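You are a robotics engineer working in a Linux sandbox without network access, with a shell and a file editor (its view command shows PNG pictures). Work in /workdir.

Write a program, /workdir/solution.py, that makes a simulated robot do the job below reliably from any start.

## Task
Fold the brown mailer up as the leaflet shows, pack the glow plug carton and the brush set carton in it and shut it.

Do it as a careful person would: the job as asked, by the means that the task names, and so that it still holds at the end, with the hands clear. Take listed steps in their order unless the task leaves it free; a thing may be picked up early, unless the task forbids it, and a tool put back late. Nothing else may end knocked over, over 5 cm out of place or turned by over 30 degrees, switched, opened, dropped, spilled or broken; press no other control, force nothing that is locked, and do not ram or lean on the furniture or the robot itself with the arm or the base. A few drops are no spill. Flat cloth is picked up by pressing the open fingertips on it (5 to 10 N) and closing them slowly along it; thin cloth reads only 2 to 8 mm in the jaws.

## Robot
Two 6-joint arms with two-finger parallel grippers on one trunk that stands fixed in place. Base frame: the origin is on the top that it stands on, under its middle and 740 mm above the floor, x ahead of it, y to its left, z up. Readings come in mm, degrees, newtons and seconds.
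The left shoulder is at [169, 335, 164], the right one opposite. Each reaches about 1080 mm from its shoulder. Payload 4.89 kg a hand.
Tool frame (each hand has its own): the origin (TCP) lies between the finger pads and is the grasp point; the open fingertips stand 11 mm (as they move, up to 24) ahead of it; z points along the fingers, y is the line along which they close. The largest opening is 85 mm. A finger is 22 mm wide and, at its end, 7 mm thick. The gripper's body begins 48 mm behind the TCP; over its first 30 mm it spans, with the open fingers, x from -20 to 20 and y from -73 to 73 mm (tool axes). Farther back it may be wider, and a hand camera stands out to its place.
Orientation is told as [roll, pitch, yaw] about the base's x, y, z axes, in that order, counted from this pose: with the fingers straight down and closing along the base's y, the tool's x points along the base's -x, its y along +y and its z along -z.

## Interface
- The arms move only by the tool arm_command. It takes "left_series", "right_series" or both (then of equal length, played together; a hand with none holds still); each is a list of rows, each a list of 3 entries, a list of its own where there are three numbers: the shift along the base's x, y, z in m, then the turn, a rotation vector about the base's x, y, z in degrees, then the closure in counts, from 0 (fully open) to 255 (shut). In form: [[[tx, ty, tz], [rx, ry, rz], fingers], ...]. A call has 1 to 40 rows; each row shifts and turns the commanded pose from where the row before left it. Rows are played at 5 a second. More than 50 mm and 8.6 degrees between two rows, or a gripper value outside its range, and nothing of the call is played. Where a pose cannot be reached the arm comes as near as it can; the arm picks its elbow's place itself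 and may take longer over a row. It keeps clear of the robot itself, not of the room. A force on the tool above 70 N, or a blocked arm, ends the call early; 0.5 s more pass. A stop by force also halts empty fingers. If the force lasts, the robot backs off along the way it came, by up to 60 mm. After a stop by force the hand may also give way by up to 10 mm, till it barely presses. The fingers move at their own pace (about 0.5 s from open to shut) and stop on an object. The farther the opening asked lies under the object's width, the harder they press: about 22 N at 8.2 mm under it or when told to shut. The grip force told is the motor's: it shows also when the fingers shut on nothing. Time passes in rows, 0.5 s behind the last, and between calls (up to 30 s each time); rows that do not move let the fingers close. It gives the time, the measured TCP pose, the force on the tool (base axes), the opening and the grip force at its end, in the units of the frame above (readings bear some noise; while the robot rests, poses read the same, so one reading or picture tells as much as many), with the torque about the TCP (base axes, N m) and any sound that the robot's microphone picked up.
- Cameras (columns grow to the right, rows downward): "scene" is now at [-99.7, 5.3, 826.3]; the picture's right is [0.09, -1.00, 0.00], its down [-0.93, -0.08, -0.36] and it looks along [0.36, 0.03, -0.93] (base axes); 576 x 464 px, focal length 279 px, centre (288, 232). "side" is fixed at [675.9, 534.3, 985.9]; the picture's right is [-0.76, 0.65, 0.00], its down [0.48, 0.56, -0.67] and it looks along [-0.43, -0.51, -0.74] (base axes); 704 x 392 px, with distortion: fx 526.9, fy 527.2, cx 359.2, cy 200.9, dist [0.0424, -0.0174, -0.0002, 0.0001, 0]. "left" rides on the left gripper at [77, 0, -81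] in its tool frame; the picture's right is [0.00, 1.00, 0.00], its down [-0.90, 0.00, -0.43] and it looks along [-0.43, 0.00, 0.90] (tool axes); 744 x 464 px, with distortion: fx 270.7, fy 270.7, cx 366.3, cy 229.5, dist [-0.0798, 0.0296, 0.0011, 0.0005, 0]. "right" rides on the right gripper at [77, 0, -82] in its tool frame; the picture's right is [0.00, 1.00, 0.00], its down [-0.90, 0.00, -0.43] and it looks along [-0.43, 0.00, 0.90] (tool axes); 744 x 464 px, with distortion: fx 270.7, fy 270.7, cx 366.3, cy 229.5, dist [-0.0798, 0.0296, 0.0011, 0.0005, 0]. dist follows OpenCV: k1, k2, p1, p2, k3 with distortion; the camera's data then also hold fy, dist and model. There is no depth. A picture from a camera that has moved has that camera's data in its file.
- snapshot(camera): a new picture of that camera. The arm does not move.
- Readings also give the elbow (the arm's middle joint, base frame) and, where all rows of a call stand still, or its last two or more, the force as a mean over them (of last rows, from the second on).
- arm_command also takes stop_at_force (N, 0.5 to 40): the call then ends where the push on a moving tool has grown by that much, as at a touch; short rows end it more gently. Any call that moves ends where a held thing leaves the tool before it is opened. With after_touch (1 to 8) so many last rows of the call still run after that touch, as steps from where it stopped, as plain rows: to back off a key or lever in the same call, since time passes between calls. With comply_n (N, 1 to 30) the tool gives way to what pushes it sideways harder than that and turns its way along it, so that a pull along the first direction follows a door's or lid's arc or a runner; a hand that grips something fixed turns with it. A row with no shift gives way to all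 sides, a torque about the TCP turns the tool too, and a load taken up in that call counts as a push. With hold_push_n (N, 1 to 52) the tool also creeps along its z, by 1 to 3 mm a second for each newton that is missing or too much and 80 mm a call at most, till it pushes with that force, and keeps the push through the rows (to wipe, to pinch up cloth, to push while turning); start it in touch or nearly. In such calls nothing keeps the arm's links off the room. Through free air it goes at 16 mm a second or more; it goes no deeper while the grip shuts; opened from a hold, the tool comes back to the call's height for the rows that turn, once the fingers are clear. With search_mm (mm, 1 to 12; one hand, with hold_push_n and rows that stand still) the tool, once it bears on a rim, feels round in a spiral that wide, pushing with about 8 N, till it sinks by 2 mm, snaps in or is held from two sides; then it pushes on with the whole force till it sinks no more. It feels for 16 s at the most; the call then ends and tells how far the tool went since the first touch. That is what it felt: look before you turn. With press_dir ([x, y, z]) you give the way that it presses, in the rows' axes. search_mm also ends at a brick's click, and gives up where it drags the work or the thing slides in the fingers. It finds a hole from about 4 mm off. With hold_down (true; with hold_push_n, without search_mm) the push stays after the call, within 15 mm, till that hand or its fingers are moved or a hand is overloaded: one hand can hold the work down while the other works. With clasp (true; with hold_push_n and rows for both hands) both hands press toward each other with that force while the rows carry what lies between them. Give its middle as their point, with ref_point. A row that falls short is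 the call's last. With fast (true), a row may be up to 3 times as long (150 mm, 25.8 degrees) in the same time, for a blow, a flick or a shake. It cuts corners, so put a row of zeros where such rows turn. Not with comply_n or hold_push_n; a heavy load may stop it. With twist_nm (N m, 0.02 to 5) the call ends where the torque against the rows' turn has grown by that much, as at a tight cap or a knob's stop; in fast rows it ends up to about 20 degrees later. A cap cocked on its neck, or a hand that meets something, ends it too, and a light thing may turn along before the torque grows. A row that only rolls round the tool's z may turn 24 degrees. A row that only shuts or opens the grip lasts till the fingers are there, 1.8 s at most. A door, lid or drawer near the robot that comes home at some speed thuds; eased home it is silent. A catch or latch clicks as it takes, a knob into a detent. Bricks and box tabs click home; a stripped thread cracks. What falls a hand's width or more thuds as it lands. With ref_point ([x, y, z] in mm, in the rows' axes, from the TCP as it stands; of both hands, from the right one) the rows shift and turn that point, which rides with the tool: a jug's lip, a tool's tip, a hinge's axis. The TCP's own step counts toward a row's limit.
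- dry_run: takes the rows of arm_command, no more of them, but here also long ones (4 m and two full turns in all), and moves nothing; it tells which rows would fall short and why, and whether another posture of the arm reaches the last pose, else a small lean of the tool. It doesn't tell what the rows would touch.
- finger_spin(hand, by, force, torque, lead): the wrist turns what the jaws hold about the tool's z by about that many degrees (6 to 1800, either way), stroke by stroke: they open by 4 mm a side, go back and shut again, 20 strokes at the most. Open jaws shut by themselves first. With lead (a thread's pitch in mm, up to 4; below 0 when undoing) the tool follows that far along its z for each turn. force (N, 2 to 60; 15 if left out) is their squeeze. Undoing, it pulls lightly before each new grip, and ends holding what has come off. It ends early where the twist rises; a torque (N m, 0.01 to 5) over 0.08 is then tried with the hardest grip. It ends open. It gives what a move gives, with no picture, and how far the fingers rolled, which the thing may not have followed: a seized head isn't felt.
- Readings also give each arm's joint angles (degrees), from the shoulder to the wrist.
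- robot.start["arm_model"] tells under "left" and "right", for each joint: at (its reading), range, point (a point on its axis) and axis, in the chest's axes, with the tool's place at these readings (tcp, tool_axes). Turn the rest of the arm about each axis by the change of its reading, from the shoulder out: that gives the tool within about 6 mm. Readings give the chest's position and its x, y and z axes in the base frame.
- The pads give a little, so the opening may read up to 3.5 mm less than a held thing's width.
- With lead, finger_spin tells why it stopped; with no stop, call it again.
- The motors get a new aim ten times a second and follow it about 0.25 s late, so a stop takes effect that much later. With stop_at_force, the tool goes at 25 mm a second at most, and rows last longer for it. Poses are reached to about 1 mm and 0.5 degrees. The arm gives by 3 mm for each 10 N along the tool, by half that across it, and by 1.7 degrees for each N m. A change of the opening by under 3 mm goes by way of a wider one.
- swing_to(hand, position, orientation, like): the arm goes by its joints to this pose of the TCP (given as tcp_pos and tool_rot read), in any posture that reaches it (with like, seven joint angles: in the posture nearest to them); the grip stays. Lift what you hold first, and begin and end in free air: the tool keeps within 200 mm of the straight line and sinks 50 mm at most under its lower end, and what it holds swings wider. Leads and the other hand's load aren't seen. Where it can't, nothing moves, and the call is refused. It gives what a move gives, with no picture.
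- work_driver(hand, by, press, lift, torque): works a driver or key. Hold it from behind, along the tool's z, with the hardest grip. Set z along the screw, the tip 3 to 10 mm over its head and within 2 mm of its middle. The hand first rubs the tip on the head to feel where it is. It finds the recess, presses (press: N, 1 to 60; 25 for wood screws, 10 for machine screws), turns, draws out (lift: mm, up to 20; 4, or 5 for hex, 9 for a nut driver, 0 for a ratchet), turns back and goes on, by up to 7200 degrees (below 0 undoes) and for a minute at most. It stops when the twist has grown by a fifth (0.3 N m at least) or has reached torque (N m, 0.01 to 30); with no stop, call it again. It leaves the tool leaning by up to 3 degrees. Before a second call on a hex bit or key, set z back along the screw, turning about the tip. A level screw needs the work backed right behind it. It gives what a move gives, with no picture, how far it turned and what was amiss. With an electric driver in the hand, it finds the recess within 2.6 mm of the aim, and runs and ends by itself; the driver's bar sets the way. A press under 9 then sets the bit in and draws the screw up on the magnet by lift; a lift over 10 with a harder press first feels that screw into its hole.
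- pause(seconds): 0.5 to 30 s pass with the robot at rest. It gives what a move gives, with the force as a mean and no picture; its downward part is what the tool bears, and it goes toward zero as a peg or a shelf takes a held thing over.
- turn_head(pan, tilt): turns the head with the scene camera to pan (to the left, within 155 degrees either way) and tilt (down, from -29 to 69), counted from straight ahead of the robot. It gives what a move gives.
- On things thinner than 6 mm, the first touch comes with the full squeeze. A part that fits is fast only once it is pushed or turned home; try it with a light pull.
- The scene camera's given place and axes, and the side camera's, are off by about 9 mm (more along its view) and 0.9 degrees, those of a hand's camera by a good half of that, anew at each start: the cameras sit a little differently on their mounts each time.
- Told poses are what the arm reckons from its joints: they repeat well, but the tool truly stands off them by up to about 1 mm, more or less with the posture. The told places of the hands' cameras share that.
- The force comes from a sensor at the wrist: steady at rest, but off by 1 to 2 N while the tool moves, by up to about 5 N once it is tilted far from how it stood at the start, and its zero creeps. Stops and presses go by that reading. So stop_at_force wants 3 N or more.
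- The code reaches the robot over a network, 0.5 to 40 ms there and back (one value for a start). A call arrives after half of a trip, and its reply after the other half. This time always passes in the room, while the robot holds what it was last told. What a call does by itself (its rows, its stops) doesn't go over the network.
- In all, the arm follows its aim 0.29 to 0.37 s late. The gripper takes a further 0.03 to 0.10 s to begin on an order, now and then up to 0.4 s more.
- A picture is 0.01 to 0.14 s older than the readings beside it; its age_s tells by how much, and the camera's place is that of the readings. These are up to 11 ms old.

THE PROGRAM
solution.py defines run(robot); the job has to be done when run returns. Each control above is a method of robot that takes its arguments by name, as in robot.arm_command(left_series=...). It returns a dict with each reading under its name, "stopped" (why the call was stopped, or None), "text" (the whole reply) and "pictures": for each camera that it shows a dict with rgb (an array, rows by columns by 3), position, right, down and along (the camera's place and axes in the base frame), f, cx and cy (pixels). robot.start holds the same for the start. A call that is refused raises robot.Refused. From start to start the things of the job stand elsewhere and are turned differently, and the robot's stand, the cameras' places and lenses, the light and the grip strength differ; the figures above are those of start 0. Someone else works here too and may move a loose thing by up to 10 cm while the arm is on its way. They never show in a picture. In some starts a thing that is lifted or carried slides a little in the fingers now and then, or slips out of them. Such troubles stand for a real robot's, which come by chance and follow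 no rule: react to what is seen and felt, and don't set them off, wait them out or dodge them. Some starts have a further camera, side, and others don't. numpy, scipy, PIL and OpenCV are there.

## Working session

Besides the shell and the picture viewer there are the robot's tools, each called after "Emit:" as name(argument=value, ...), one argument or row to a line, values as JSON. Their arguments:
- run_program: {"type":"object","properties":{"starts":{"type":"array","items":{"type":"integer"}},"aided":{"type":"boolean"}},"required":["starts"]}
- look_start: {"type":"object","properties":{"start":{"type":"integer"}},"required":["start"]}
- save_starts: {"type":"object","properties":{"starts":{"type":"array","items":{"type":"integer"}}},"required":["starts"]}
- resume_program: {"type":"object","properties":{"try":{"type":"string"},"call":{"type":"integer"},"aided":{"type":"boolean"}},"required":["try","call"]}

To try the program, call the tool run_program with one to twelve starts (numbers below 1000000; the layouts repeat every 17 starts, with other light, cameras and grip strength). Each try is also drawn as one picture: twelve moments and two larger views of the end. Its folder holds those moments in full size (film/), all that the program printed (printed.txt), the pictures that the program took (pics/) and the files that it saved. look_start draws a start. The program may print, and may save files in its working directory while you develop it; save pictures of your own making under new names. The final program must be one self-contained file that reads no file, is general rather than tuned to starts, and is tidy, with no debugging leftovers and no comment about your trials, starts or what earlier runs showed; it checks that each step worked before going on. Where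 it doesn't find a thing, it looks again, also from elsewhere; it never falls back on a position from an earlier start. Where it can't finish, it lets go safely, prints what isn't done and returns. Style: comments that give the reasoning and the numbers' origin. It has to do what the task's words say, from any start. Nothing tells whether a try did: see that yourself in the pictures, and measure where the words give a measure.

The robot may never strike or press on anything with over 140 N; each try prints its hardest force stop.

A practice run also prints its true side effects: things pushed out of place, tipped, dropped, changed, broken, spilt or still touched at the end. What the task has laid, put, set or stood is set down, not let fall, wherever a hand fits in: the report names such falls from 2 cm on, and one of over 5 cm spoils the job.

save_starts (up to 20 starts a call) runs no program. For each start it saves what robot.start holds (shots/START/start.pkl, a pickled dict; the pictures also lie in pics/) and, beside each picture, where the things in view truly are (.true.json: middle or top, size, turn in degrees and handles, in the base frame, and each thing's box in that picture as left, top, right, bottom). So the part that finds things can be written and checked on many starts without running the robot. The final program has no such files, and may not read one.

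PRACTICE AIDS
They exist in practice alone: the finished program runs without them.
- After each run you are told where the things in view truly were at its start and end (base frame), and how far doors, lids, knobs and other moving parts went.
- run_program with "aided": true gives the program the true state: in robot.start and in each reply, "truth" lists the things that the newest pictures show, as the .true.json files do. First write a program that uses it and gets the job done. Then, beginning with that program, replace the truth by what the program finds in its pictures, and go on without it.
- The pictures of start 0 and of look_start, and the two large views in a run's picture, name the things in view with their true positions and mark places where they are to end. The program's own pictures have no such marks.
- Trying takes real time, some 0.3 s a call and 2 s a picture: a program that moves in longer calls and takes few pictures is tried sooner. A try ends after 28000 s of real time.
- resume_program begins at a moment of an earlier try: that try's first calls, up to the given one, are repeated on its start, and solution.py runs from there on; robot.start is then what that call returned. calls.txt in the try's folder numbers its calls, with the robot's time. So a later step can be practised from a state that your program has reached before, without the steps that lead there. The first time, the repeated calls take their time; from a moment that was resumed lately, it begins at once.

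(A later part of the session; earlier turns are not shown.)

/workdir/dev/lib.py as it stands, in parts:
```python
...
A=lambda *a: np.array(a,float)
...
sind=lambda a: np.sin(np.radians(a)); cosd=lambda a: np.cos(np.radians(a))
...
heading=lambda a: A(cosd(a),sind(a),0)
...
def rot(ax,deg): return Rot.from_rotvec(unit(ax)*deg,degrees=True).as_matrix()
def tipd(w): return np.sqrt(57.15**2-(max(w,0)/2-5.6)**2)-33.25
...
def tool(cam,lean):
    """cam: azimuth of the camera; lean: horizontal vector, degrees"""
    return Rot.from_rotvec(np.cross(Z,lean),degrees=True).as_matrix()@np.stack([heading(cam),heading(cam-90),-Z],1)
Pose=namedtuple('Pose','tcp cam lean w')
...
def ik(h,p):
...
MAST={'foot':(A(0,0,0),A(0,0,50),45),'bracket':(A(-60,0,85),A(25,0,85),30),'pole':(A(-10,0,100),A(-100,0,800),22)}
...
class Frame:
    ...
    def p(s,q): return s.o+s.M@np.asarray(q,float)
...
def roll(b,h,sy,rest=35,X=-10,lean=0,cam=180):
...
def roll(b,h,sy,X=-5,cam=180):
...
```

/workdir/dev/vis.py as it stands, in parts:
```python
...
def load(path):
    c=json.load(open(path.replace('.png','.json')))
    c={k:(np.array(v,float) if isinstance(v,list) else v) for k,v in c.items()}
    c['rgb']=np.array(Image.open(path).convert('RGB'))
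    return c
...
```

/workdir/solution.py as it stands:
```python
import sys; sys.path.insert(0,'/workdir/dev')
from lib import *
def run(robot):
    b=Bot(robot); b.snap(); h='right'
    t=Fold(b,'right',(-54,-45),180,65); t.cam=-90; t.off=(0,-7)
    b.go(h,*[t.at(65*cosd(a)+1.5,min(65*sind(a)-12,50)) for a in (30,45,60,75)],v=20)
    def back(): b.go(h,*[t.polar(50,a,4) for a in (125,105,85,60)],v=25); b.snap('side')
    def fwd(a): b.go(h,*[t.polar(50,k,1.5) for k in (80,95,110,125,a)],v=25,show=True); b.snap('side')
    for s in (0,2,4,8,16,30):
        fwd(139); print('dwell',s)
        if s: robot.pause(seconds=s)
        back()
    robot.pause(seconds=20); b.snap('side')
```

```bash
cd /workdir; cat > dev/geo.py <<'E'
import sys; sys.path.insert(0,'/workdir/dev')
from lib import *
# name: parent, hinge point, direction in which the panel lies from it, outline
def panels():
    P={'base':(None,None,None,[(-54,-90.5),(54,-90.5),(54,90.5),(-54,90.5)]),
       'FW':('base',(-54,0),180,[(-54,-87),(-54,87),(-119,87),(-119,-87)]),
       'BW':('base',(54,0),0,[(54,-87),(54,87),(119,87),(119,-87)]),
       'L':('BW',(119,0),0,[(119,-80),(119,80),(224,80),(224,-80)]),
       'TF':('L',(224,0),0,[(224,-74.5),(224,74.5),(270,74.5),(282,60),(282,-60),(270,-74.5)])}
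    for n,s in (('L',1),('R',-1)):
        m=lambda pts,sx=1:[(sx*x,s*y) for x,y in pts]
        ear=[(57.5,87),(116.5,87),(115,113),(101,137.5),(57.5,137.5)]
        P[n+'FE']=('FW',(0,s*87),s*90,m(ear,-1)); P[n+'BE']=('BW',(0,s*87),s*90,m(ear))
        P[n+'LW']=('L',(0,s*80),s*90,m([(122,80),(125,95),(136,114),(165,135),(198,135),(217,80)]))
        P[n+'OW']=('base',(0,s*90.5),s*90,m([(-55.5,90.5),(55.5,90.5),(55.5,155.5),(-55.5,155.5)]))
        P[n+'WT']=(n+'OW',(0,s*155.5),s*90,m([(-55.5,155.5),(55.5,155.5),(51.5,162),(-51.5,162)]))
        P[n+'IW']=(n+'WT',(0,s*162),s*90,m([(-51.5,162),(51.5,162),(49,226),(-49,226)]))
    return P
PAN=panels()
def fk(ang):
    T={}
    for n,(par,hp,az,out) in PAN.items():
        if par is None: T[n]=(np.eye(3),np.zeros(3)); continue
        R=rot(np.cross(heading(az),Z),ang.get(n,0)); h=A(*hp,1.5); Rp,tp=T[par]
        T[n]=(Rp@R,Rp@(h-R@h)+tp)
    return T
def boxpts(x,y,z,step=5):
    g=[np.linspace(a,b,max(2,int(abs(b-a)/step)+2)) for a,b in (x,y,z)]
    P=np.stack(np.meshgrid(*g),-1).reshape(-1,3)
    on=np.zeros(len(P),bool)
    for i in range(3): on|=(P[:,i]==g[i][0])|(P[:,i]==g[i][-1])
    return P[on]
def bar(a,b,hx,r):
    out=[]
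    for t in np.linspace(0,1,12):
        c=np.array(a)*(1-t)+np.array(b)*t
        for k in range(8): out+=[(x,c[0]+r*cosd(45*k),c[1]+r*sind(45*k)) for x in np.linspace(-hx,hx,5)]
    return np.array(out)
_c={}
def cloud(w):
    w=round(w)
    if w in _c: return _c[w]
    t=tipd(w); h=w/2; parts={}
    side=lambda P: np.vstack([P,P*A(1,-1,1)])
    parts['pad']=side(boxpts((-11,11),(h,h+7),(t-37.5,t),4))
    kn=(62+h/4,-62)
    parts['link']=side(np.vstack([bar((h+10,t-30),(h+25,t-51),13,6),bar((h+7,t-51),(13,-78),19.5,6),bar((h+25,t-51),(kn[0]-6,kn[1]),13,6),bar((kn[0]-6,kn[1]),(31,-84),13,6)]))
    ring=np.array([(43*cosd(a),43*sind(a),z) for a in range(0,360,12) for z in np.arange(-290,-79,8)])
    parts['body']=np.vstack([boxpts((-20,20),(-30,30),(-80,-48),7),ring])
    parts['cam']=boxpts((45,97),(-21,21),(-112,-72),7)
    _c[w]=parts; return parts
def dist(P,n,T):
    R,t=T[n]; q=(P-t)@R; out=np.array(PAN[n][3],float); e=np.roll(out,-1,0)-out
    d=q[:,None,:2]-out; k=np.clip((d*e).sum(-1)/(e*e).sum(-1),0,1); de=np.linalg.norm(d-k[...,None]*e,axis=-1).min(1)
    cr=d[...,0]*e[:,1]-d[...,1]*e[:,0]; de[(cr>0).all(1)|(cr<0).all(1)]=0
    return np.hypot(de,q[:,2]-1.5).min()-1.5
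def world(p): R=tool(p.cam,p.lean); return {k:p.tcp+v@R.T for k,v in cloud(p.w).items()}
def clear(p,ang,skip=(),lim=10):
    T=fk(ang); out=[]
    for k,P in world(p).items():
        if P[:,2].min()<lim and k!='pad': out.append((round(P[:,2].min()),k+'-table'))
        for n in PAN:
            if k+'-'+n in skip or n in skip or (k=='pad' and ang.get(n,0)==0 and n in('base','LOW','ROW','LWT','RWT','LIW','RIW')): continue
            d=dist(P,n,T)
            if d<lim: out.append((round(d),k+'-'+n))
    return sorted(out)
def between(p,q):
    from scipy.spatial import cKDTree
    return round(cKDTree(np.vstack(list(world(p).values()))).query(np.vstack(list(world(q).values())))[0].min())
F0=Frame(0,0,0)
E
cat > /tmp/e1.py <<'E'
import sys; sys.path.insert(0,'/workdir/dev')
from geo import *
for BW,TF in ((86,30),(86,55)):
  print('BW',BW,'TF',TF)
  for a in (-10,15,40,65,90,110,130,150):
    ang=dict(FW=86,BW=BW,TF=TF,LBE=a,LFE=88)
    T=fk(ang); R,t=T['LBE']; best=[]
    for lx in (0,-10,-20,-30):
      for ly in (0,15,30,45):
        for cam in (90,135,180):
          lean=A(lx,ly,0); Rt=tool(cam,lean); n=-R[:,2]
          c=R@A(54+28,87+40,0)+t
          pad=cloud(0)['pad']; pad=pad[pad[:,2]>tipd(0)-12]@Rt.T
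          tip=c-Rt@A(0,0,tipd(0)); tip=tip-n*((tip+pad-c)@n).min()
          cl=clear(Pose(tip,cam,lean,0),ang,skip=('pad-LBE','LFE'),lim=25)
          best.append((cl[0][0] if cl else 25,lx,ly,cam,cl[0][1] if cl else ''))
    best.sort(reverse=True); print(a,best[:7])
E
python3 /tmp/e1.py
```

```text
BW 86 TF 30
-10 [(3, -30, 45, 90, 'link-LBE'), (2, -20, 45, 90, 'link-LBE'), (2, -20, 30, 90, 'link-LBE'), (2, -30, 30, 90, 'link-LBE'), (1, 0, 45, 180, 'link-LBE'), (1, 0, 45, 135, 'link-LBE'), (1, 0, 45, 90, 'link-LBE')]
15 [(6, 0, 45, 135, 'link-LBE'), (4, 0, 45, 180, 'link-LBE'), (4, 0, 45, 90, 'link-LBE'), (3, 0, 30, 135, 'link-LBE'), (3, -10, 45, 135, 'link-LBE'), (3, -10, 45, 90, 'link-LBE'), (3, -20, 45, 135, 'link-LBE')]
40 [(10, 0, 45, 135, 'link-LBE'), (9, 0, 45, 90, 'link-LBE'), (9, -10, 45, 180, 'link-LBE'), (8, 0, 45, 180, 'link-LLW'), (8, -10, 45, 135, 'link-LBE'), (8, -20, 45, 180, 'link-LBE'), (7, -10, 45, 90, 'link-LBE')]
65 [(14, 0, 45, 180, 'link-LBE'), (14, 0, 45, 90, 'link-LBE'), (14, -10, 45, 180, 'link-LBE'), (13, 0, 45, 135, 'link-LBE'), (13, -10, 45, 90, 'link-LBE'), (13, -20, 45, 180, 'link-LBE'), (13, -20, 45, 90, 'link-LBE')]
90 [(17, -20, 45, 90, 'link-LBE'), (16, -30, 45, 180, 'link-LBE'), (15, 0, 45, 135, 'link-LBE'), (15, -10, 45, 180, 'link-LBE'), (15, -10, 45, 135, 'link-LBE'), (15, -20, 45, 180, 'link-LBE'), (15, -20, 45, 135, 'link-LBE')]
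110 [(17, -20, 45, 135, 'link-LBE'), (17, -30, 45, 180, 'link-LBE'), (16, -10, 45, 135, 'link-LBE'), (15, -20, 45, 180, 'link-LBE'), (15, -20, 45, 90, 'link-LLW'), (14, -10, 45, 180, 'link-LBE'), (13, -20, 30, 135, 'link-LBE')]
130 [(18, -30, 45, 180, 'link-LBE'), (17, -20, 45, 135, 'cam-LIW'), (15, -20, 45, 180, 'link-LBE'), (15, -30, 30, 180, 'link-LBE'), (14, -10, 45, 135, 'link-LBE'), (14, -20, 30, 135, 'link-LBE'), (13, -10, 45, 180, 'link-LBE')]
150 [(15, -30, 45, 180, 'cam-FW'), (14, -20, 45, 180, 'link-LBE'), (14, -30, 30, 180, 'cam-FW'), (13, -20, 45, 135, 'link-LBE'), (13, -30, 15, 180, 'link-LBE'), (11, -20, 30, 180, 'link-LBE'), (11, -30, 30, 135, 'link-FW')]
BW 86 TF 55
-10 [(3, -30, 45, 90, 'link-LBE'), (2, -20, 45, 90, 'link-LBE'), (2, -20, 30, 90, 'link-LBE'), (2, -30, 30, 90, 'link-LBE'), (1, 0, 45, 180, 'link-LBE'), (1, 0, 45, 135, 'link-LBE'), (1, 0, 45, 90, 'link-LBE')]
15 [(6, 0, 45, 135, 'link-LBE'), (4, 0, 45, 180, 'link-LBE'), (4, 0, 45, 90, 'link-LBE'), (3, 0, 30, 135, 'link-LBE'), (3, -10, 45, 135, 'link-LBE'), (3, -10, 45, 90, 'link-LBE'), (3, -20, 45, 135, 'link-LBE')]
40 [(10, 0, 45, 135, 'link-LBE'), (9, 0, 45, 90, 'link-LBE'), (9, -10, 45, 180, 'link-LBE'), (8, 0, 45, 180, 'link-LLW'), (8, -10, 45, 135, 'link-LBE'), (8, -20, 45, 180, 'link-LBE'), (7, -10, 45, 90, 'link-LBE')]
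65 [(14, 0, 45, 180, 'link-LBE'), (14, 0, 45, 90, 'link-LBE'), (14, -10, 45, 180, 'link-LBE'), (13, 0, 45, 135, 'link-LBE'), (13, -10, 45, 90, 'link-LBE'), (13, -20, 45, 180, 'link-LBE'), (13, -20, 45, 90, 'link-LBE')]
90 [(17, -20, 45, 90, 'link-LBE'), (16, -30, 45, 180, 'link-LBE'), (15, 0, 45, 135, 'link-LBE'), (15, -10, 45, 180, 'link-LBE'), (15, -10, 45, 135, 'link-LBE'), (15, -20, 45, 180, 'link-LBE'), (15, -20, 45, 135, 'link-LBE')]
110 [(17, -20, 45, 135, 'link-LBE'), (17, -30, 45, 180, 'link-LBE'), (16, -10, 45, 135, 'link-LBE'), (15, -20, 45, 180, 'link-LBE'), (15, -20, 45, 90, 'link-LLW'), (14, -10, 45, 180, 'link-LBE'), (13, -20, 30, 135, 'link-LBE')]
130 [(18, -30, 45, 180, 'link-LBE'), (17, -20, 45, 135, 'cam-LIW'), (15, -20, 45, 180, 'link-LBE'), (15, -30, 30, 180, 'link-LBE'), (14, -10, 45, 135, 'link-LBE'), (14, -20, 30, 135, 'link-LBE'), (13, -10, 45, 180, 'link-LBE')]
150 [(15, -30, 45, 180, 'cam-FW'), (14, -20, 45, 180, 'link-LBE'), (14, -30, 30, 180, 'cam-FW'), (13, -20, 45, 135, 'link-LBE'), (13, -30, 15, 180, 'link-LBE'), (11, -20, 30, 180, 'link-LBE'), (11, -30, 30, 135, 'link-FW')]
```

```bash
cd /workdir; python3 - <<'E'
import pickle
s=pickle.load(open('shots/12/start.pkl','rb'))
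print(s.keys())
for j in s['arm_model']['left']['joints'] if isinstance(s['arm_model']['left'],dict) and 'joints' in s['arm_model']['left'] else [s['arm_model']['left']]: print(j)
E
ls runs/002*/pics runs/003*/pics | head -40; nproc
```

```text
dict_keys(['stopped', 'text', 'time', 'left_tcp_pos', 'left_tool_rot', 'left_force', 'left_moment', 'left_gripper_width', 'left_finger_force', 'left_joint angles', 'left_elbow', 'right_tcp_pos', 'right_tool_rot', 'right_force', 'right_moment', 'right_gripper_width', 'right_finger_force', 'right_joint angles', 'right_elbow', 'chest position', 'chest axes', 'head pan, tilt', 'pictures', 'arm_model'])
{'at': [-20.82, -10.62, 0.0, 109.79, 99.22, 90.02, -21.0], 'range': [[-170.0, 170.0], [-95.0, 112.0], [0.0, 0.0], [2.0, 164.0], [-66.0, 273.0], [-170.0, 170.0], [-175.0, 175.0]], 'point': [[60.0, 420.0, 0.0], [109.0, 291.0, 0.0], [109.0, 291.0, 0.0], [-10.7, 385.6, 417.8], [351.0, 523.2, 355.3], [396.1, 404.4, 355.3], [489.7, 440.0, 255.4]], 'axis': [[0.0, 0.0, -1.0], [-0.3554, 0.9347, 0.0], [0.0, 0.0, 0.0], [-0.3554, 0.9347, 0.0], [0.3554, -0.9347, 0.0], [0.9347, 0.3554, 0.001], [-0.0008, -0.0006, 1.0]], 'slides': [False, False, False, False, False, False, False], 'tcp': [489.8, 440.1, 113.4], 'tool_axes': [[-1.0, 0.0032, -0.0008], [0.0032, 1.0, 0.0006], [0.0008, 0.0006, -1.0]]}
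runs/002_start10/pics:
000_left.json
000_left.png
000_right.json
000_right.png
000_scene.json
000_scene.png
000_side.json
000_side.png
003_left.json
003_left.png
006_left.json
006_left.png
008_left.json
008_left.png
010_left.json
010_left.png
012_left.json
012_left.png
015_left.json
015_left.png
018_left.json
018_left.png

runs/003_start10/pics:
000_left.json
000_left.png
000_right.json
000_right.png
000_scene.json
000_scene.png
000_side.json
000_side.png
010_side.json
010_side.png
014_side.json
014_side.png
016_side.json
016_side.png
018_left.json
2
```

```bash
cd /workdir; cat runs/002*/solution.py | tail -25; python3 - <<'E'
from PIL import Image
import glob
fs=sorted(glob.glob('runs/002*/pics/*_left.png'))[1:]
im=Image.new('RGB',(372*4,232*2))
for i,f in enumerate(fs): im.paste(Image.open(f).resize((372,232)),(372*(i%4),232*(i//4)))
im.save('pics/t.png'); print(fs)
E
```

```text
def run(robot):
    print(os.getcwd(), os.listdir('.'), sys.version)
    print([a for a in dir(robot) if not a.startswith('_')])
    st={'r':robot.start}
    def go(h,p,R,g=0):
        p0=np.array(st['r'][h+'_tcp_pos']);Ra=rpy2R(st['r'][h+'_tool_rot'])
        d=np.array(p)-p0; rv=Rot.from_matrix(R@Ra.T).as_rotvec(degrees=True)
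        n=int(max(1,np.linalg.norm(d)/40,np.linalg.norm(rv)/8))+1
        rows=[[list(d/n/1000),list(rv/n),g]]*n
        st['r']=robot.arm_command(**{h+'_series':rows})
        print(st['r']['text']); print(list(st['r'].keys()), list(st['r'].get('pictures',{})))
    c=np.array([531,-168,133.]); a=np.radians(-18)
    fw=np.array([np.cos(a),np.sin(a),0]); lf=np.array([-np.sin(a),np.cos(a),0])
    R=rpy2R([0,-25,-18])
    n=-fw*np.cos(np.radians(30))+np.array([0,0,1])*np.sin(np.radians(30))
    up=fw*np.sin(np.radians(30))+np.array([0,0,1])*np.cos(np.radians(30))
    go('left',[330,85,350],R)
    for s,u,d in [(0,0,260),(130,30,170),(0,30,170),(-130,30,170),(-100,-50,170),(100,-50,170)]:
        cam=c+lf*s+up*u+n*d
        p=cam-R@np.array([77,0,-81])
        go('left',p,R)
        r=robot.snapshot(camera='left')
    go('left',[250,-70,250],rpy2R([0,0,0]))
    go('left',[250,-70,200],rpy2R([0,20,0]))
    robot.snapshot(camera='left')
['runs/002_start10/pics/003_left.png', 'runs/002_start10/pics/006_left.png', 'runs/002_start10/pics/008_left.png', 'runs/002_start10/pics/010_left.png', 'runs/002_start10/pics/012_left.png', 'runs/002_start10/pics/015_left.png', 'runs/002_start10/pics/018_left.png']
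```

View /workdir/pics/t.png

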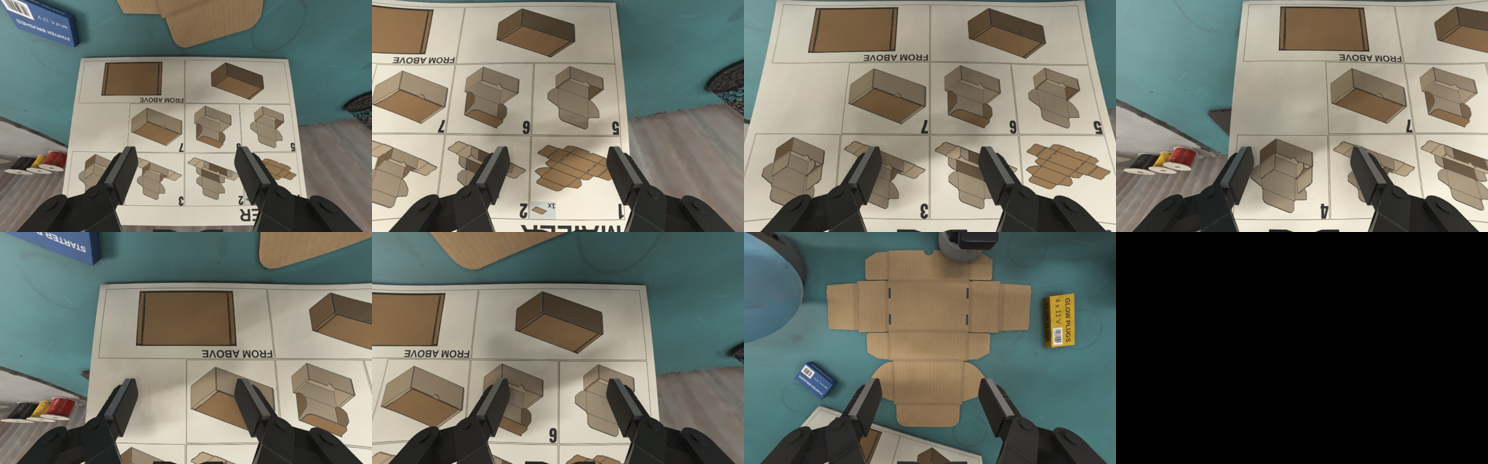

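```bash
cd /workdir; cat > dev/plan.py <<'E'
import sys; sys.path.insert(0,'/workdir/dev')
from geo import *
import lib
class Fr:
    """box frame; s=-1 mirrors Y"""
    def __init__(f,x,y,ang,s=1): f.o=A(x,y,0); f.ang=ang; f.s=s; f.M=rot(Z,ang)@np.diag([1.,s,1])
    def side(f,s): return Fr(*f.o[:2],f.ang,s)
    def p(f,q): return f.o+np.asarray(q,float)@f.M.T
    def inv(f,P): return (np.asarray(P,float)-f.o)@f.M
    def tip(f,q,cam,w=0,lean=(0,0),off=(0,0)):
        cam=f.ang+f.s*cam; lean=f.M@A(*lean,0)
        return Pose(f.p(q)-tool(cam,lean)@A(off[0],f.s*off[1],tipd(w)),cam,lean,w)
def caps(d): return np.array([[*a,*b,r] for a,b,r in d.values()])
def vgap(c1,c2):
    t=np.linspace(0,1,9)[:,None,None]; P=(c1[:,:3]+t*(c1[:,3:6]-c1[:,:3]))[:,:,None]-c2[:,:3]; d=c2[:,3:6]-c2[:,:3]
    k=np.clip((P*d).sum(-1)/(d*d).sum(-1),0,1)[...,None]
    return (np.linalg.norm(P-k*d,axis=-1)-c1[:,6,None]-c2[:,6]).min()
CM=caps(MAST)
def against(f,name,ang,X,Y,cam,lean):
    """closed fingertips against the outside of a panel at its flat point X,Y"""
    R,t=fk(ang)[name]; n=-R[:,2]; Rt=tool(cam,A(*lean,0))
    reach=11*abs(n@Rt[:,0])+7*abs(n@Rt[:,1])+max(0,12*n@Rt[:,2])
    return f.tip(R@A(X,Y,0)+t+reach*n,cam,0,lean)
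UP=dict(FW=88,BW=88,TF=55)
def back_ear(f): return [against(f,'LBE',{**UP,'LBE':a},82,127,180,(-18,42)) for a in range(-25,156,15)]
def front_ear(f): return [against(f,'LFE',{**UP,'LFE':a},-82,127,90,(-10,10)) for a in range(-25,156,15)]
def wing(f): return [against(f,'LLW',{**UP,'LLW':a},172,122,180,(-18-max(0,a-60)/4,42-max(0,a-60)/12)) for a in range(-10,156,15)]
def fork(f,Y,z,w,lean): return f.tip((-8,Y,z),180,w,(-7,lean),off=(0,-w/2-3.5))
def stages(f):
    T=f.tip
    inb=T((-10,-55,3),-90,50,(-8,-5))
    return dict(
     tuck=(T((140,0,3),180,60,(-12,0)),[T((305,0,0),180),T((255,0,55),180)]),
     tuck_out=(T((160,0,3),180,60),[T((305,0,0),0),T((255,0,55),0,0,(15,0))]),
     blift=(T((-15,-10,3),180,70),[T((250,40,25),90,70),T((225,40,25),90),T((115,40,185),90)]),
     bpush=(T((0,-208,3),-90,70),[T((215,40,70),180),T((215,40,200),180),T((65,40,160),180),T((15,40,30),180)]),
     bpush_out=(T((0,-208,3),-90,70),[T((215,40,70),0),T((215,40,200),0),T((65,40,160),0),T((15,40,30),0)]),
     bpush_side=(T((0,-208,3),-90,70),[T((215,40,70),90),T((215,40,200),90),T((65,40,160),90),T((15,40,30),90)]),
     flift=(T((5,-15,3),-155,70,(-3,0)),[T((-140,40,0),180),T((-87,40,55),180,0,(-15,0))]),
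     flift_first=(T((25,0,3),0,70),[T((-140,35,0),180),T((-87,35,55),180,0,(-15,0))]),
     flift_first_in=(T((40,0,3),0,70,(12,0)),[T((-140,35,0),0),T((-87,35,55),0)]),
     fpush=(T((0,-195,3),-90,70),[T((-135,45,15),90),T((-15,45,30),90,0,(-10,0))]),
     fear=(inb,front_ear(f)[::4]), bear=(inb,back_ear(f)[::4]),
     slift=(inb,[T((0,247,0),90),T((0,185,60),90,0,(0,15))]),
     roll=(inb,[fork(f,238,15,0,20),fork(f,130,105,0,20),fork(f,52,70,50,20),fork(f,62,34,36,3)]),
     wing=(T((-10,-96,68),-90,60,(0,-20)),wing(f)[::3]),
     shut=(T((-10,-96,68),-90,60,(0,-20)),[T((55,30,200),90,55,(10,0)),T((-15,30,80),90,60,(-20,0))]))
def margins(f,name,wall=None):
    """worker is the arm on the +Y side"""
    W='left' if f.M[1,1]>0 else 'right'; hp,ws=stages(f)[name]
    out=dict(el=99,j7=99,arm=99,mast=99,wall=99); jh,ch=ik(OTHER[W],hp); ch=caps(ch)
    for j,c,w in [(jh,ch,0)]+[(k[0],caps(k[1]),1) for k in (ik(W,p) for p in ws)]:
        out['el']=min(out['el'],153-j[2]); out['j7']=min(out['j7'],170-abs(j[5])); out['mast']=min(out['mast'],vgap(c,CM))
        if w: out['arm']=min(out['arm'],vgap(c,ch))
        if wall:
            for P in (c[4:,:3],c[4:,3:6]): out['wall']=min(out['wall'],(((wall-P[:,0])*cosd(36)+P[:,2]*sind(36))-c[4:,6]).min())
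    return {k:round(v) for k,v in out.items()}
if __name__=='__main__':
    f=Fr(0,0,0)
    for nm,fn,pan in (('back_ear',back_ear,'LBE'),('front_ear',front_ear,'LFE'),('wing',wing,'LLW')):
        for p,a in zip(fn(f),range(-25 if nm!='wing' else -10,156,15)):
            base={**UP,'LFE':88 if nm!='front_ear' else 0,'LBE':88 if nm=='wing' else -20,pan:a}
            if nm=='wing': base.update(LOW=90,LWT=90,LIW=90)
            print(nm,a,p.tcp,clear(p,base,lim=9),between(p,stages(f)['wing' if nm=='wing' else 'bear'][0]))
    for x,y,a,s,wall in ((165,-85,0,-1,335),(250,-90,0,-1,335),(250,-90,0,1,335),(260,100,180,-1,None),(260,100,180,1,None)):
        print(x,y,a,s)
        for n in stages(f): print('  ',n,margins(Fr(x,y,a,s),n,wall))
E
python3 dev/plan.py
```

```text
back_ear -25 [ 81.9 131.   44.8] [(-1, 'link-LBE'), (-1, 'link-LLW'), (-1, 'pad-LBE')] 157
back_ear -10 [ 71.5 139.1  45.2] [(-1, 'link-LBE'), (-1, 'link-LLW'), (-1, 'pad-LBE')] 162
back_ear 5 [ 61.  143.8  45.5] [(-1, 'pad-LBE'), (1, 'link-LBE'), (3, 'link-LLW')] 163
back_ear 20 [ 48.8 145.3  46. ] [(0, 'pad-LBE'), (2, 'link-LBE')] 162
back_ear 35 [ 37.2 143.6  46.4] [(0, 'pad-LBE'), (6, 'link-LBE')] 159
back_ear 50 [ 26.5 138.7  46.7] [(0, 'pad-LBE')] 153
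back_ear 65 [ 17.2 130.4  47.1] [(0, 'pad-LBE')] 144
back_ear 80 [ 10.6 119.1  47.3] [(0, 'pad-LBE')] 132
back_ear 95 [  7.9 105.9  47.4] [(0, 'pad-LBE'), (4, 'pad-LFE'), (6, 'link-LFE')] 119
back_ear 110 [ 7.8 96.9 47.4] [(-1, 'link-LFE'), (0, 'pad-LBE'), (1, 'pad-LFE')] 110
back_ear 125 [ 9.7 88.  47.3] [(0, 'link-LFE'), (0, 'pad-LBE'), (1, 'pad-LFE')] 101
back_ear 140 [14.  79.2 47.2] [(0, 'pad-LBE'), (3, 'link-LFE'), (4, 'pad-LFE')] 92
back_ear 155 [20.8 71.3 46.9] [(0, 'pad-LBE'), (1, 'link-LFE')] 85
front_ear -25 [-87.3 122.1  51.4] [(0, 'link-LFE'), (0, 'pad-LFE')] 131
front_ear -10 [-76.2 128.7  51.8] [(-1, 'link-LFE'), (0, 'pad-LFE')] 134
front_ear 5 [-64.8 131.7  52.2] [(0, 'link-LFE'), (0, 'pad-LFE')] 133
front_ear 20 [-56.3 132.6  52.5] [(0, 'link-LFE'), (0, 'pad-LFE')] 132
front_ear 35 [-47.  131.4  52.8] [(0, 'pad-LFE'), (2, 'link-LFE')] 130
front_ear 50 [-37.5 127.6  53.1] [(0, 'pad-LFE'), (2, 'link-LFE')] 125
front_ear 65 [-28.8 120.8  53.4] [(0, 'pad-LFE'), (3, 'link-LFE')] 117
front_ear 80 [-22.  111.1  53.7] [(0, 'pad-LFE'), (4, 'link-LFE')] 107
front_ear 95 [-18.1 100.6  53.8] [(0, 'pad-LFE'), (1, 'link-LFE'), (8, 'link-FW')] 96
front_ear 110 [-16.6  90.7  53.9] [(-1, 'link-LFE'), (0, 'pad-LFE'), (8, 'link-FW')] 86
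front_ear 125 [-18.   80.   53.8] [(-1, 'link-LFE'), (0, 'pad-LFE'), (6, 'link-FW')] 76
front_ear 140 [-22.7  69.4  53.7] [(-1, 'link-LFE'), (0, 'pad-LFE'), (1, 'link-FW')] 66
front_ear 155 [-30.3  60.4  53.4] [(-1, 'link-FW'), (-1, 'link-LFE'), (-1, 'pad-LFE')] 57
wing -10 [ 75.  134.  135.1] [(-1, 'link-LLW'), (-1, 'pad-LLW')] 208
wing 5 [ 64.  138.8 135.5] [(-1, 'link-LLW'), (-1, 'pad-LLW')] 211
wing 20 [ 51.2 140.2 135.9] [(0, 'link-LLW'), (0, 'pad-LLW')] 211
wing 35 [ 39.2 138.2 136.4] [(0, 'pad-LLW'), (2, 'link-LLW')] 208
wing 50 [ 28.1 133.  136.7] [(0, 'pad-LLW'), (6, 'link-LLW')] 203
wing 65 [ 18.1 124.2 137. ] [(0, 'pad-LLW')] 195
wing 80 [ 10.1 112.2 137.1] [(0, 'pad-LLW')] 183
wing 95 [  5.8  98.3 136.9] [(0, 'pad-LLW')] 170
wing 110 [  4.9  86.7 136.5] [(0, 'pad-LLW')] 159
wing 125 [  6.3  76.4 136. ] [(0, 'pad-LLW')] 149
wing 140 [ 10.4  66.4 135.2] [(0, 'pad-LLW')] 140
wing 155 [ 17.5  57.8 134.3] [(0, 'pad-LLW')] 128
165 -85 0 -1
   tuck {'el': 32, 'j7': 99, 'arm': 10, 'mast': 99, 'wall': -114}
   tuck_out {'el': 35, 'j7': 13, 'arm': -21, 'mast': 99, 'wall': -125}
   blift {'el': 23, 'j7': 99, 'arm': 39, 'mast': 34, 'wall': -88}
   bpush {'el': 2, 'j7': 99, 'arm': 99, 'mast': 99, 'wall': 0}
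   bpush_out {'el': 2, 'j7': 15, 'arm': 99, 'mast': 99, 'wall': -11}
   bpush_side {'el': 2, 'j7': 99, 'arm': 99, 'mast': 99, 'wall': 0}
   flift {'el': 0, 'j7': 97, 'arm': 20, 'mast': 29, 'wall': 99}
   flift_first {'el': 1, 'j7': 51, 'arm': 64, 'mast': 24, 'wall': 99}
   flift_first_in {'el': 1, 'j7': 44, 'arm': 25, 'mast': 24, 'wall': 60}
   fpush {'el': 1, 'j7': 99, 'arm': 99, 'mast': 69, 'wall': 99}
   fear {'el': -14, 'j7': 99, 'arm': 62, 'mast': 25, 'wall': 99}
   bear {'el': -11, 'j7': 91, 'arm': -36, 'mast': -90, 'wall': 78}
   slift {'el': -10, 'j7': 27, 'arm': 73, 'mast': -49, 'wall': 99}
   roll {'el': -11, 'j7': 81, 'arm': -57, 'mast': -65, 'wall': 99}
   wing {'el': -15, 'j7': 91, 'arm': -14, 'mast': -76, 'wall': 99}
   shut {'el': 5, 'j7': 99, 'arm': 89, 'mast': 52, 'wall': 99}
250 -90 0 -1
   tuck {'el': 42, 'j7': 99, 'arm': 9, 'mast': 99, 'wall': -183}
   tuck_out {'el': 47, 'j7': 9, 'arm': -29, 'mast': 99, 'wall': -193}
   blift {'el': 33, 'j7': 99, 'arm': 39, 'mast': 99, 'wall': -157}
   bpush {'el': 8, 'j7': 99, 'arm': 99, 'mast': 99, 'wall': -69}
   bpush_out {'el': 8, 'j7': 10, 'arm': 99, 'mast': 99, 'wall': -80}
   bpush_side {'el': 8, 'j7': 99, 'arm': 99, 'mast': 99, 'wall': -69}
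   flift {'el': 0, 'j7': 99, 'arm': 20, 'mast': 72, 'wall': 46}
   flift_first {'el': 0, 'j7': 43, 'arm': 64, 'mast': 69, 'wall': 30}
   flift_first_in {'el': 0, 'j7': 35, 'arm': 25, 'mast': 69, 'wall': -9}
   fpush {'el': 0, 'j7': 99, 'arm': 99, 'mast': 94, 'wall': 33}
   fear {'el': -14, 'j7': 92, 'arm': 62, 'mast': 99, 'wall': 55}
   bear {'el': -24, 'j7': 99, 'arm': 86, 'mast': -14, 'wall': 9}
   slift {'el': -11, 'j7': 60, 'arm': 99, 'mast': 99, 'wall': 55}
   roll {'el': -10, 'j7': 99, 'arm': 41, 'mast': -74, 'wall': 55}
   wing {'el': -13, 'j7': 99, 'arm': 99, 'mast': -56, 'wall': 68}
   shut {'el': 5, 'j7': 99, 'arm': 89, 'mast': 99, 'wall': 84}
250 -90 0 1
   tuck {'el': 19, 'j7': 99, 'arm': 10, 'mast': 99, 'wall': -183}
   tuck_out {'el': 28, 'j7': 23, 'arm': -1, 'mast': 99, 'wall': -193}
   blift {'el': 10, 'j7': 99, 'arm': 39, 'mast': 99, 'wall': -157}
   bpush {'el': -10, 'j7': 76, 'arm': 99, 'mast': 99, 'wall': -69}
   bpush_out {'el': -10, 'j7': 27, 'arm': 99, 'mast': 99, 'wall': -80}
   bpush_side {'el': -10, 'j7': 76, 'arm': 99, 'mast': 99, 'wall': -69}
   flift {'el': 9, 'j7': 99, 'arm': 20, 'mast': 0, 'wall': 46}
   flift_first {'el': 14, 'j7': 27, 'arm': 43, 'mast': 4, 'wall': 30}
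   flift_first_in {'el': 21, 'j7': 21, 'arm': 25, 'mast': 36, 'wall': -9}
   fpush {'el': -9, 'j7': 80, 'arm': 99, 'mast': 18, 'wall': 33}
   fear {'el': -2, 'j7': 99, 'arm': 62, 'mast': 47, 'wall': 55}
   bear {'el': -7, 'j7': 99, 'arm': 86, 'mast': 96, 'wall': 9}
   slift {'el': -2, 'j7': 99, 'arm': 99, 'mast': 99, 'wall': 55}
   roll {'el': -11, 'j7': 99, 'arm': 45, 'mast': 86, 'wall': 55}
   wing {'el': -3, 'j7': 84, 'arm': 99, 'mast': 90, 'wall': 68}
   shut {'el': -3, 'j7': 84, 'arm': 89, 'mast': 74, 'wall': 84}
260 100 180 -1
   tuck {'el': 6, 'j7': 53, 'arm': 10, 'mast': 8, 'wall': 99}
   tuck_out {'el': 6, 'j7': 61, 'arm': 29, 'mast': 8, 'wall': 99}
   blift {'el': 0, 'j7': 43, 'arm': 39, 'mast': 78, 'wall': 99}
   bpush {'el': 5, 'j7': 23, 'arm': 99, 'mast': 72, 'wall': 99}
   bpush_out {'el': 5, 'j7': 99, 'arm': 99, 'mast': 72, 'wall': 99}
   bpush_side {'el': 5, 'j7': 99, 'arm': 99, 'mast': 91, 'wall': 99}
   flift {'el': 21, 'j7': 10, 'arm': 16, 'mast': 99, 'wall': 99}
   flift_first {'el': 22, 'j7': 11, 'arm': 14, 'mast': 99, 'wall': 99}
   flift_first_in {'el': 19, 'j7': 99, 'arm': 25, 'mast': 79, 'wall': 99}
   fpush {'el': 12, 'j7': 99, 'arm': 99, 'mast': 99, 'wall': 99}
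   fear {'el': 6, 'j7': 82, 'arm': 62, 'mast': 99, 'wall': 99}
   bear {'el': -9, 'j7': 11, 'arm': 86, 'mast': 58, 'wall': 99}
   slift {'el': -11, 'j7': 58, 'arm': 99, 'mast': 99, 'wall': 99}
   roll {'el': -4, 'j7': -7, 'arm': 45, 'mast': 99, 'wall': 99}
   wing {'el': 3, 'j7': 7, 'arm': 99, 'mast': 47, 'wall': 99}
   shut {'el': 16, 'j7': 99, 'arm': 89, 'mast': 99, 'wall': 99}
260 100 180 1
   tuck {'el': 7, 'j7': 37, 'arm': 10, 'mast': -62, 'wall': 99}
   tuck_out {'el': 4, 'j7': 48, 'arm': 24, 'mast': -62, 'wall': 99}
   blift {'el': 11, 'j7': 24, 'arm': 30, 'mast': -32, 'wall': 99}
   bpush {'el': -9, 'j7': 44, 'arm': 92, 'mast': 4, 'wall': 99}
   bpush_out {'el': -9, 'j7': 73, 'arm': 92, 'mast': 4, 'wall': 99}
   bpush_side {'el': -9, 'j7': 73, 'arm': 99, 'mast': 4, 'wall': 99}
   flift {'el': 10, 'j7': 30, 'arm': 20, 'mast': 99, 'wall': 99}
   flift_first {'el': 10, 'j7': 30, 'arm': 52, 'mast': 99, 'wall': 99}
   flift_first_in {'el': 5, 'j7': 99, 'arm': 25, 'mast': 83, 'wall': 99}
   fpush {'el': -9, 'j7': 77, 'arm': 99, 'mast': 99, 'wall': 99}
   fear {'el': 7, 'j7': 99, 'arm': 62, 'mast': 99, 'wall': 99}
   bear {'el': -3, 'j7': 6, 'arm': 86, 'mast': 99, 'wall': 99}
   slift {'el': 6, 'j7': 99, 'arm': 99, 'mast': 99, 'wall': 99}
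   roll {'el': 1, 'j7': 2, 'arm': 45, 'mast': 99, 'wall': 99}
   wing {'el': -1, 'j7': 8, 'arm': 99, 'mast': 99, 'wall': 99}
   shut {'el': -1, 'j7': 80, 'arm': 89, 'mast': 99, 'wall': 99}
```

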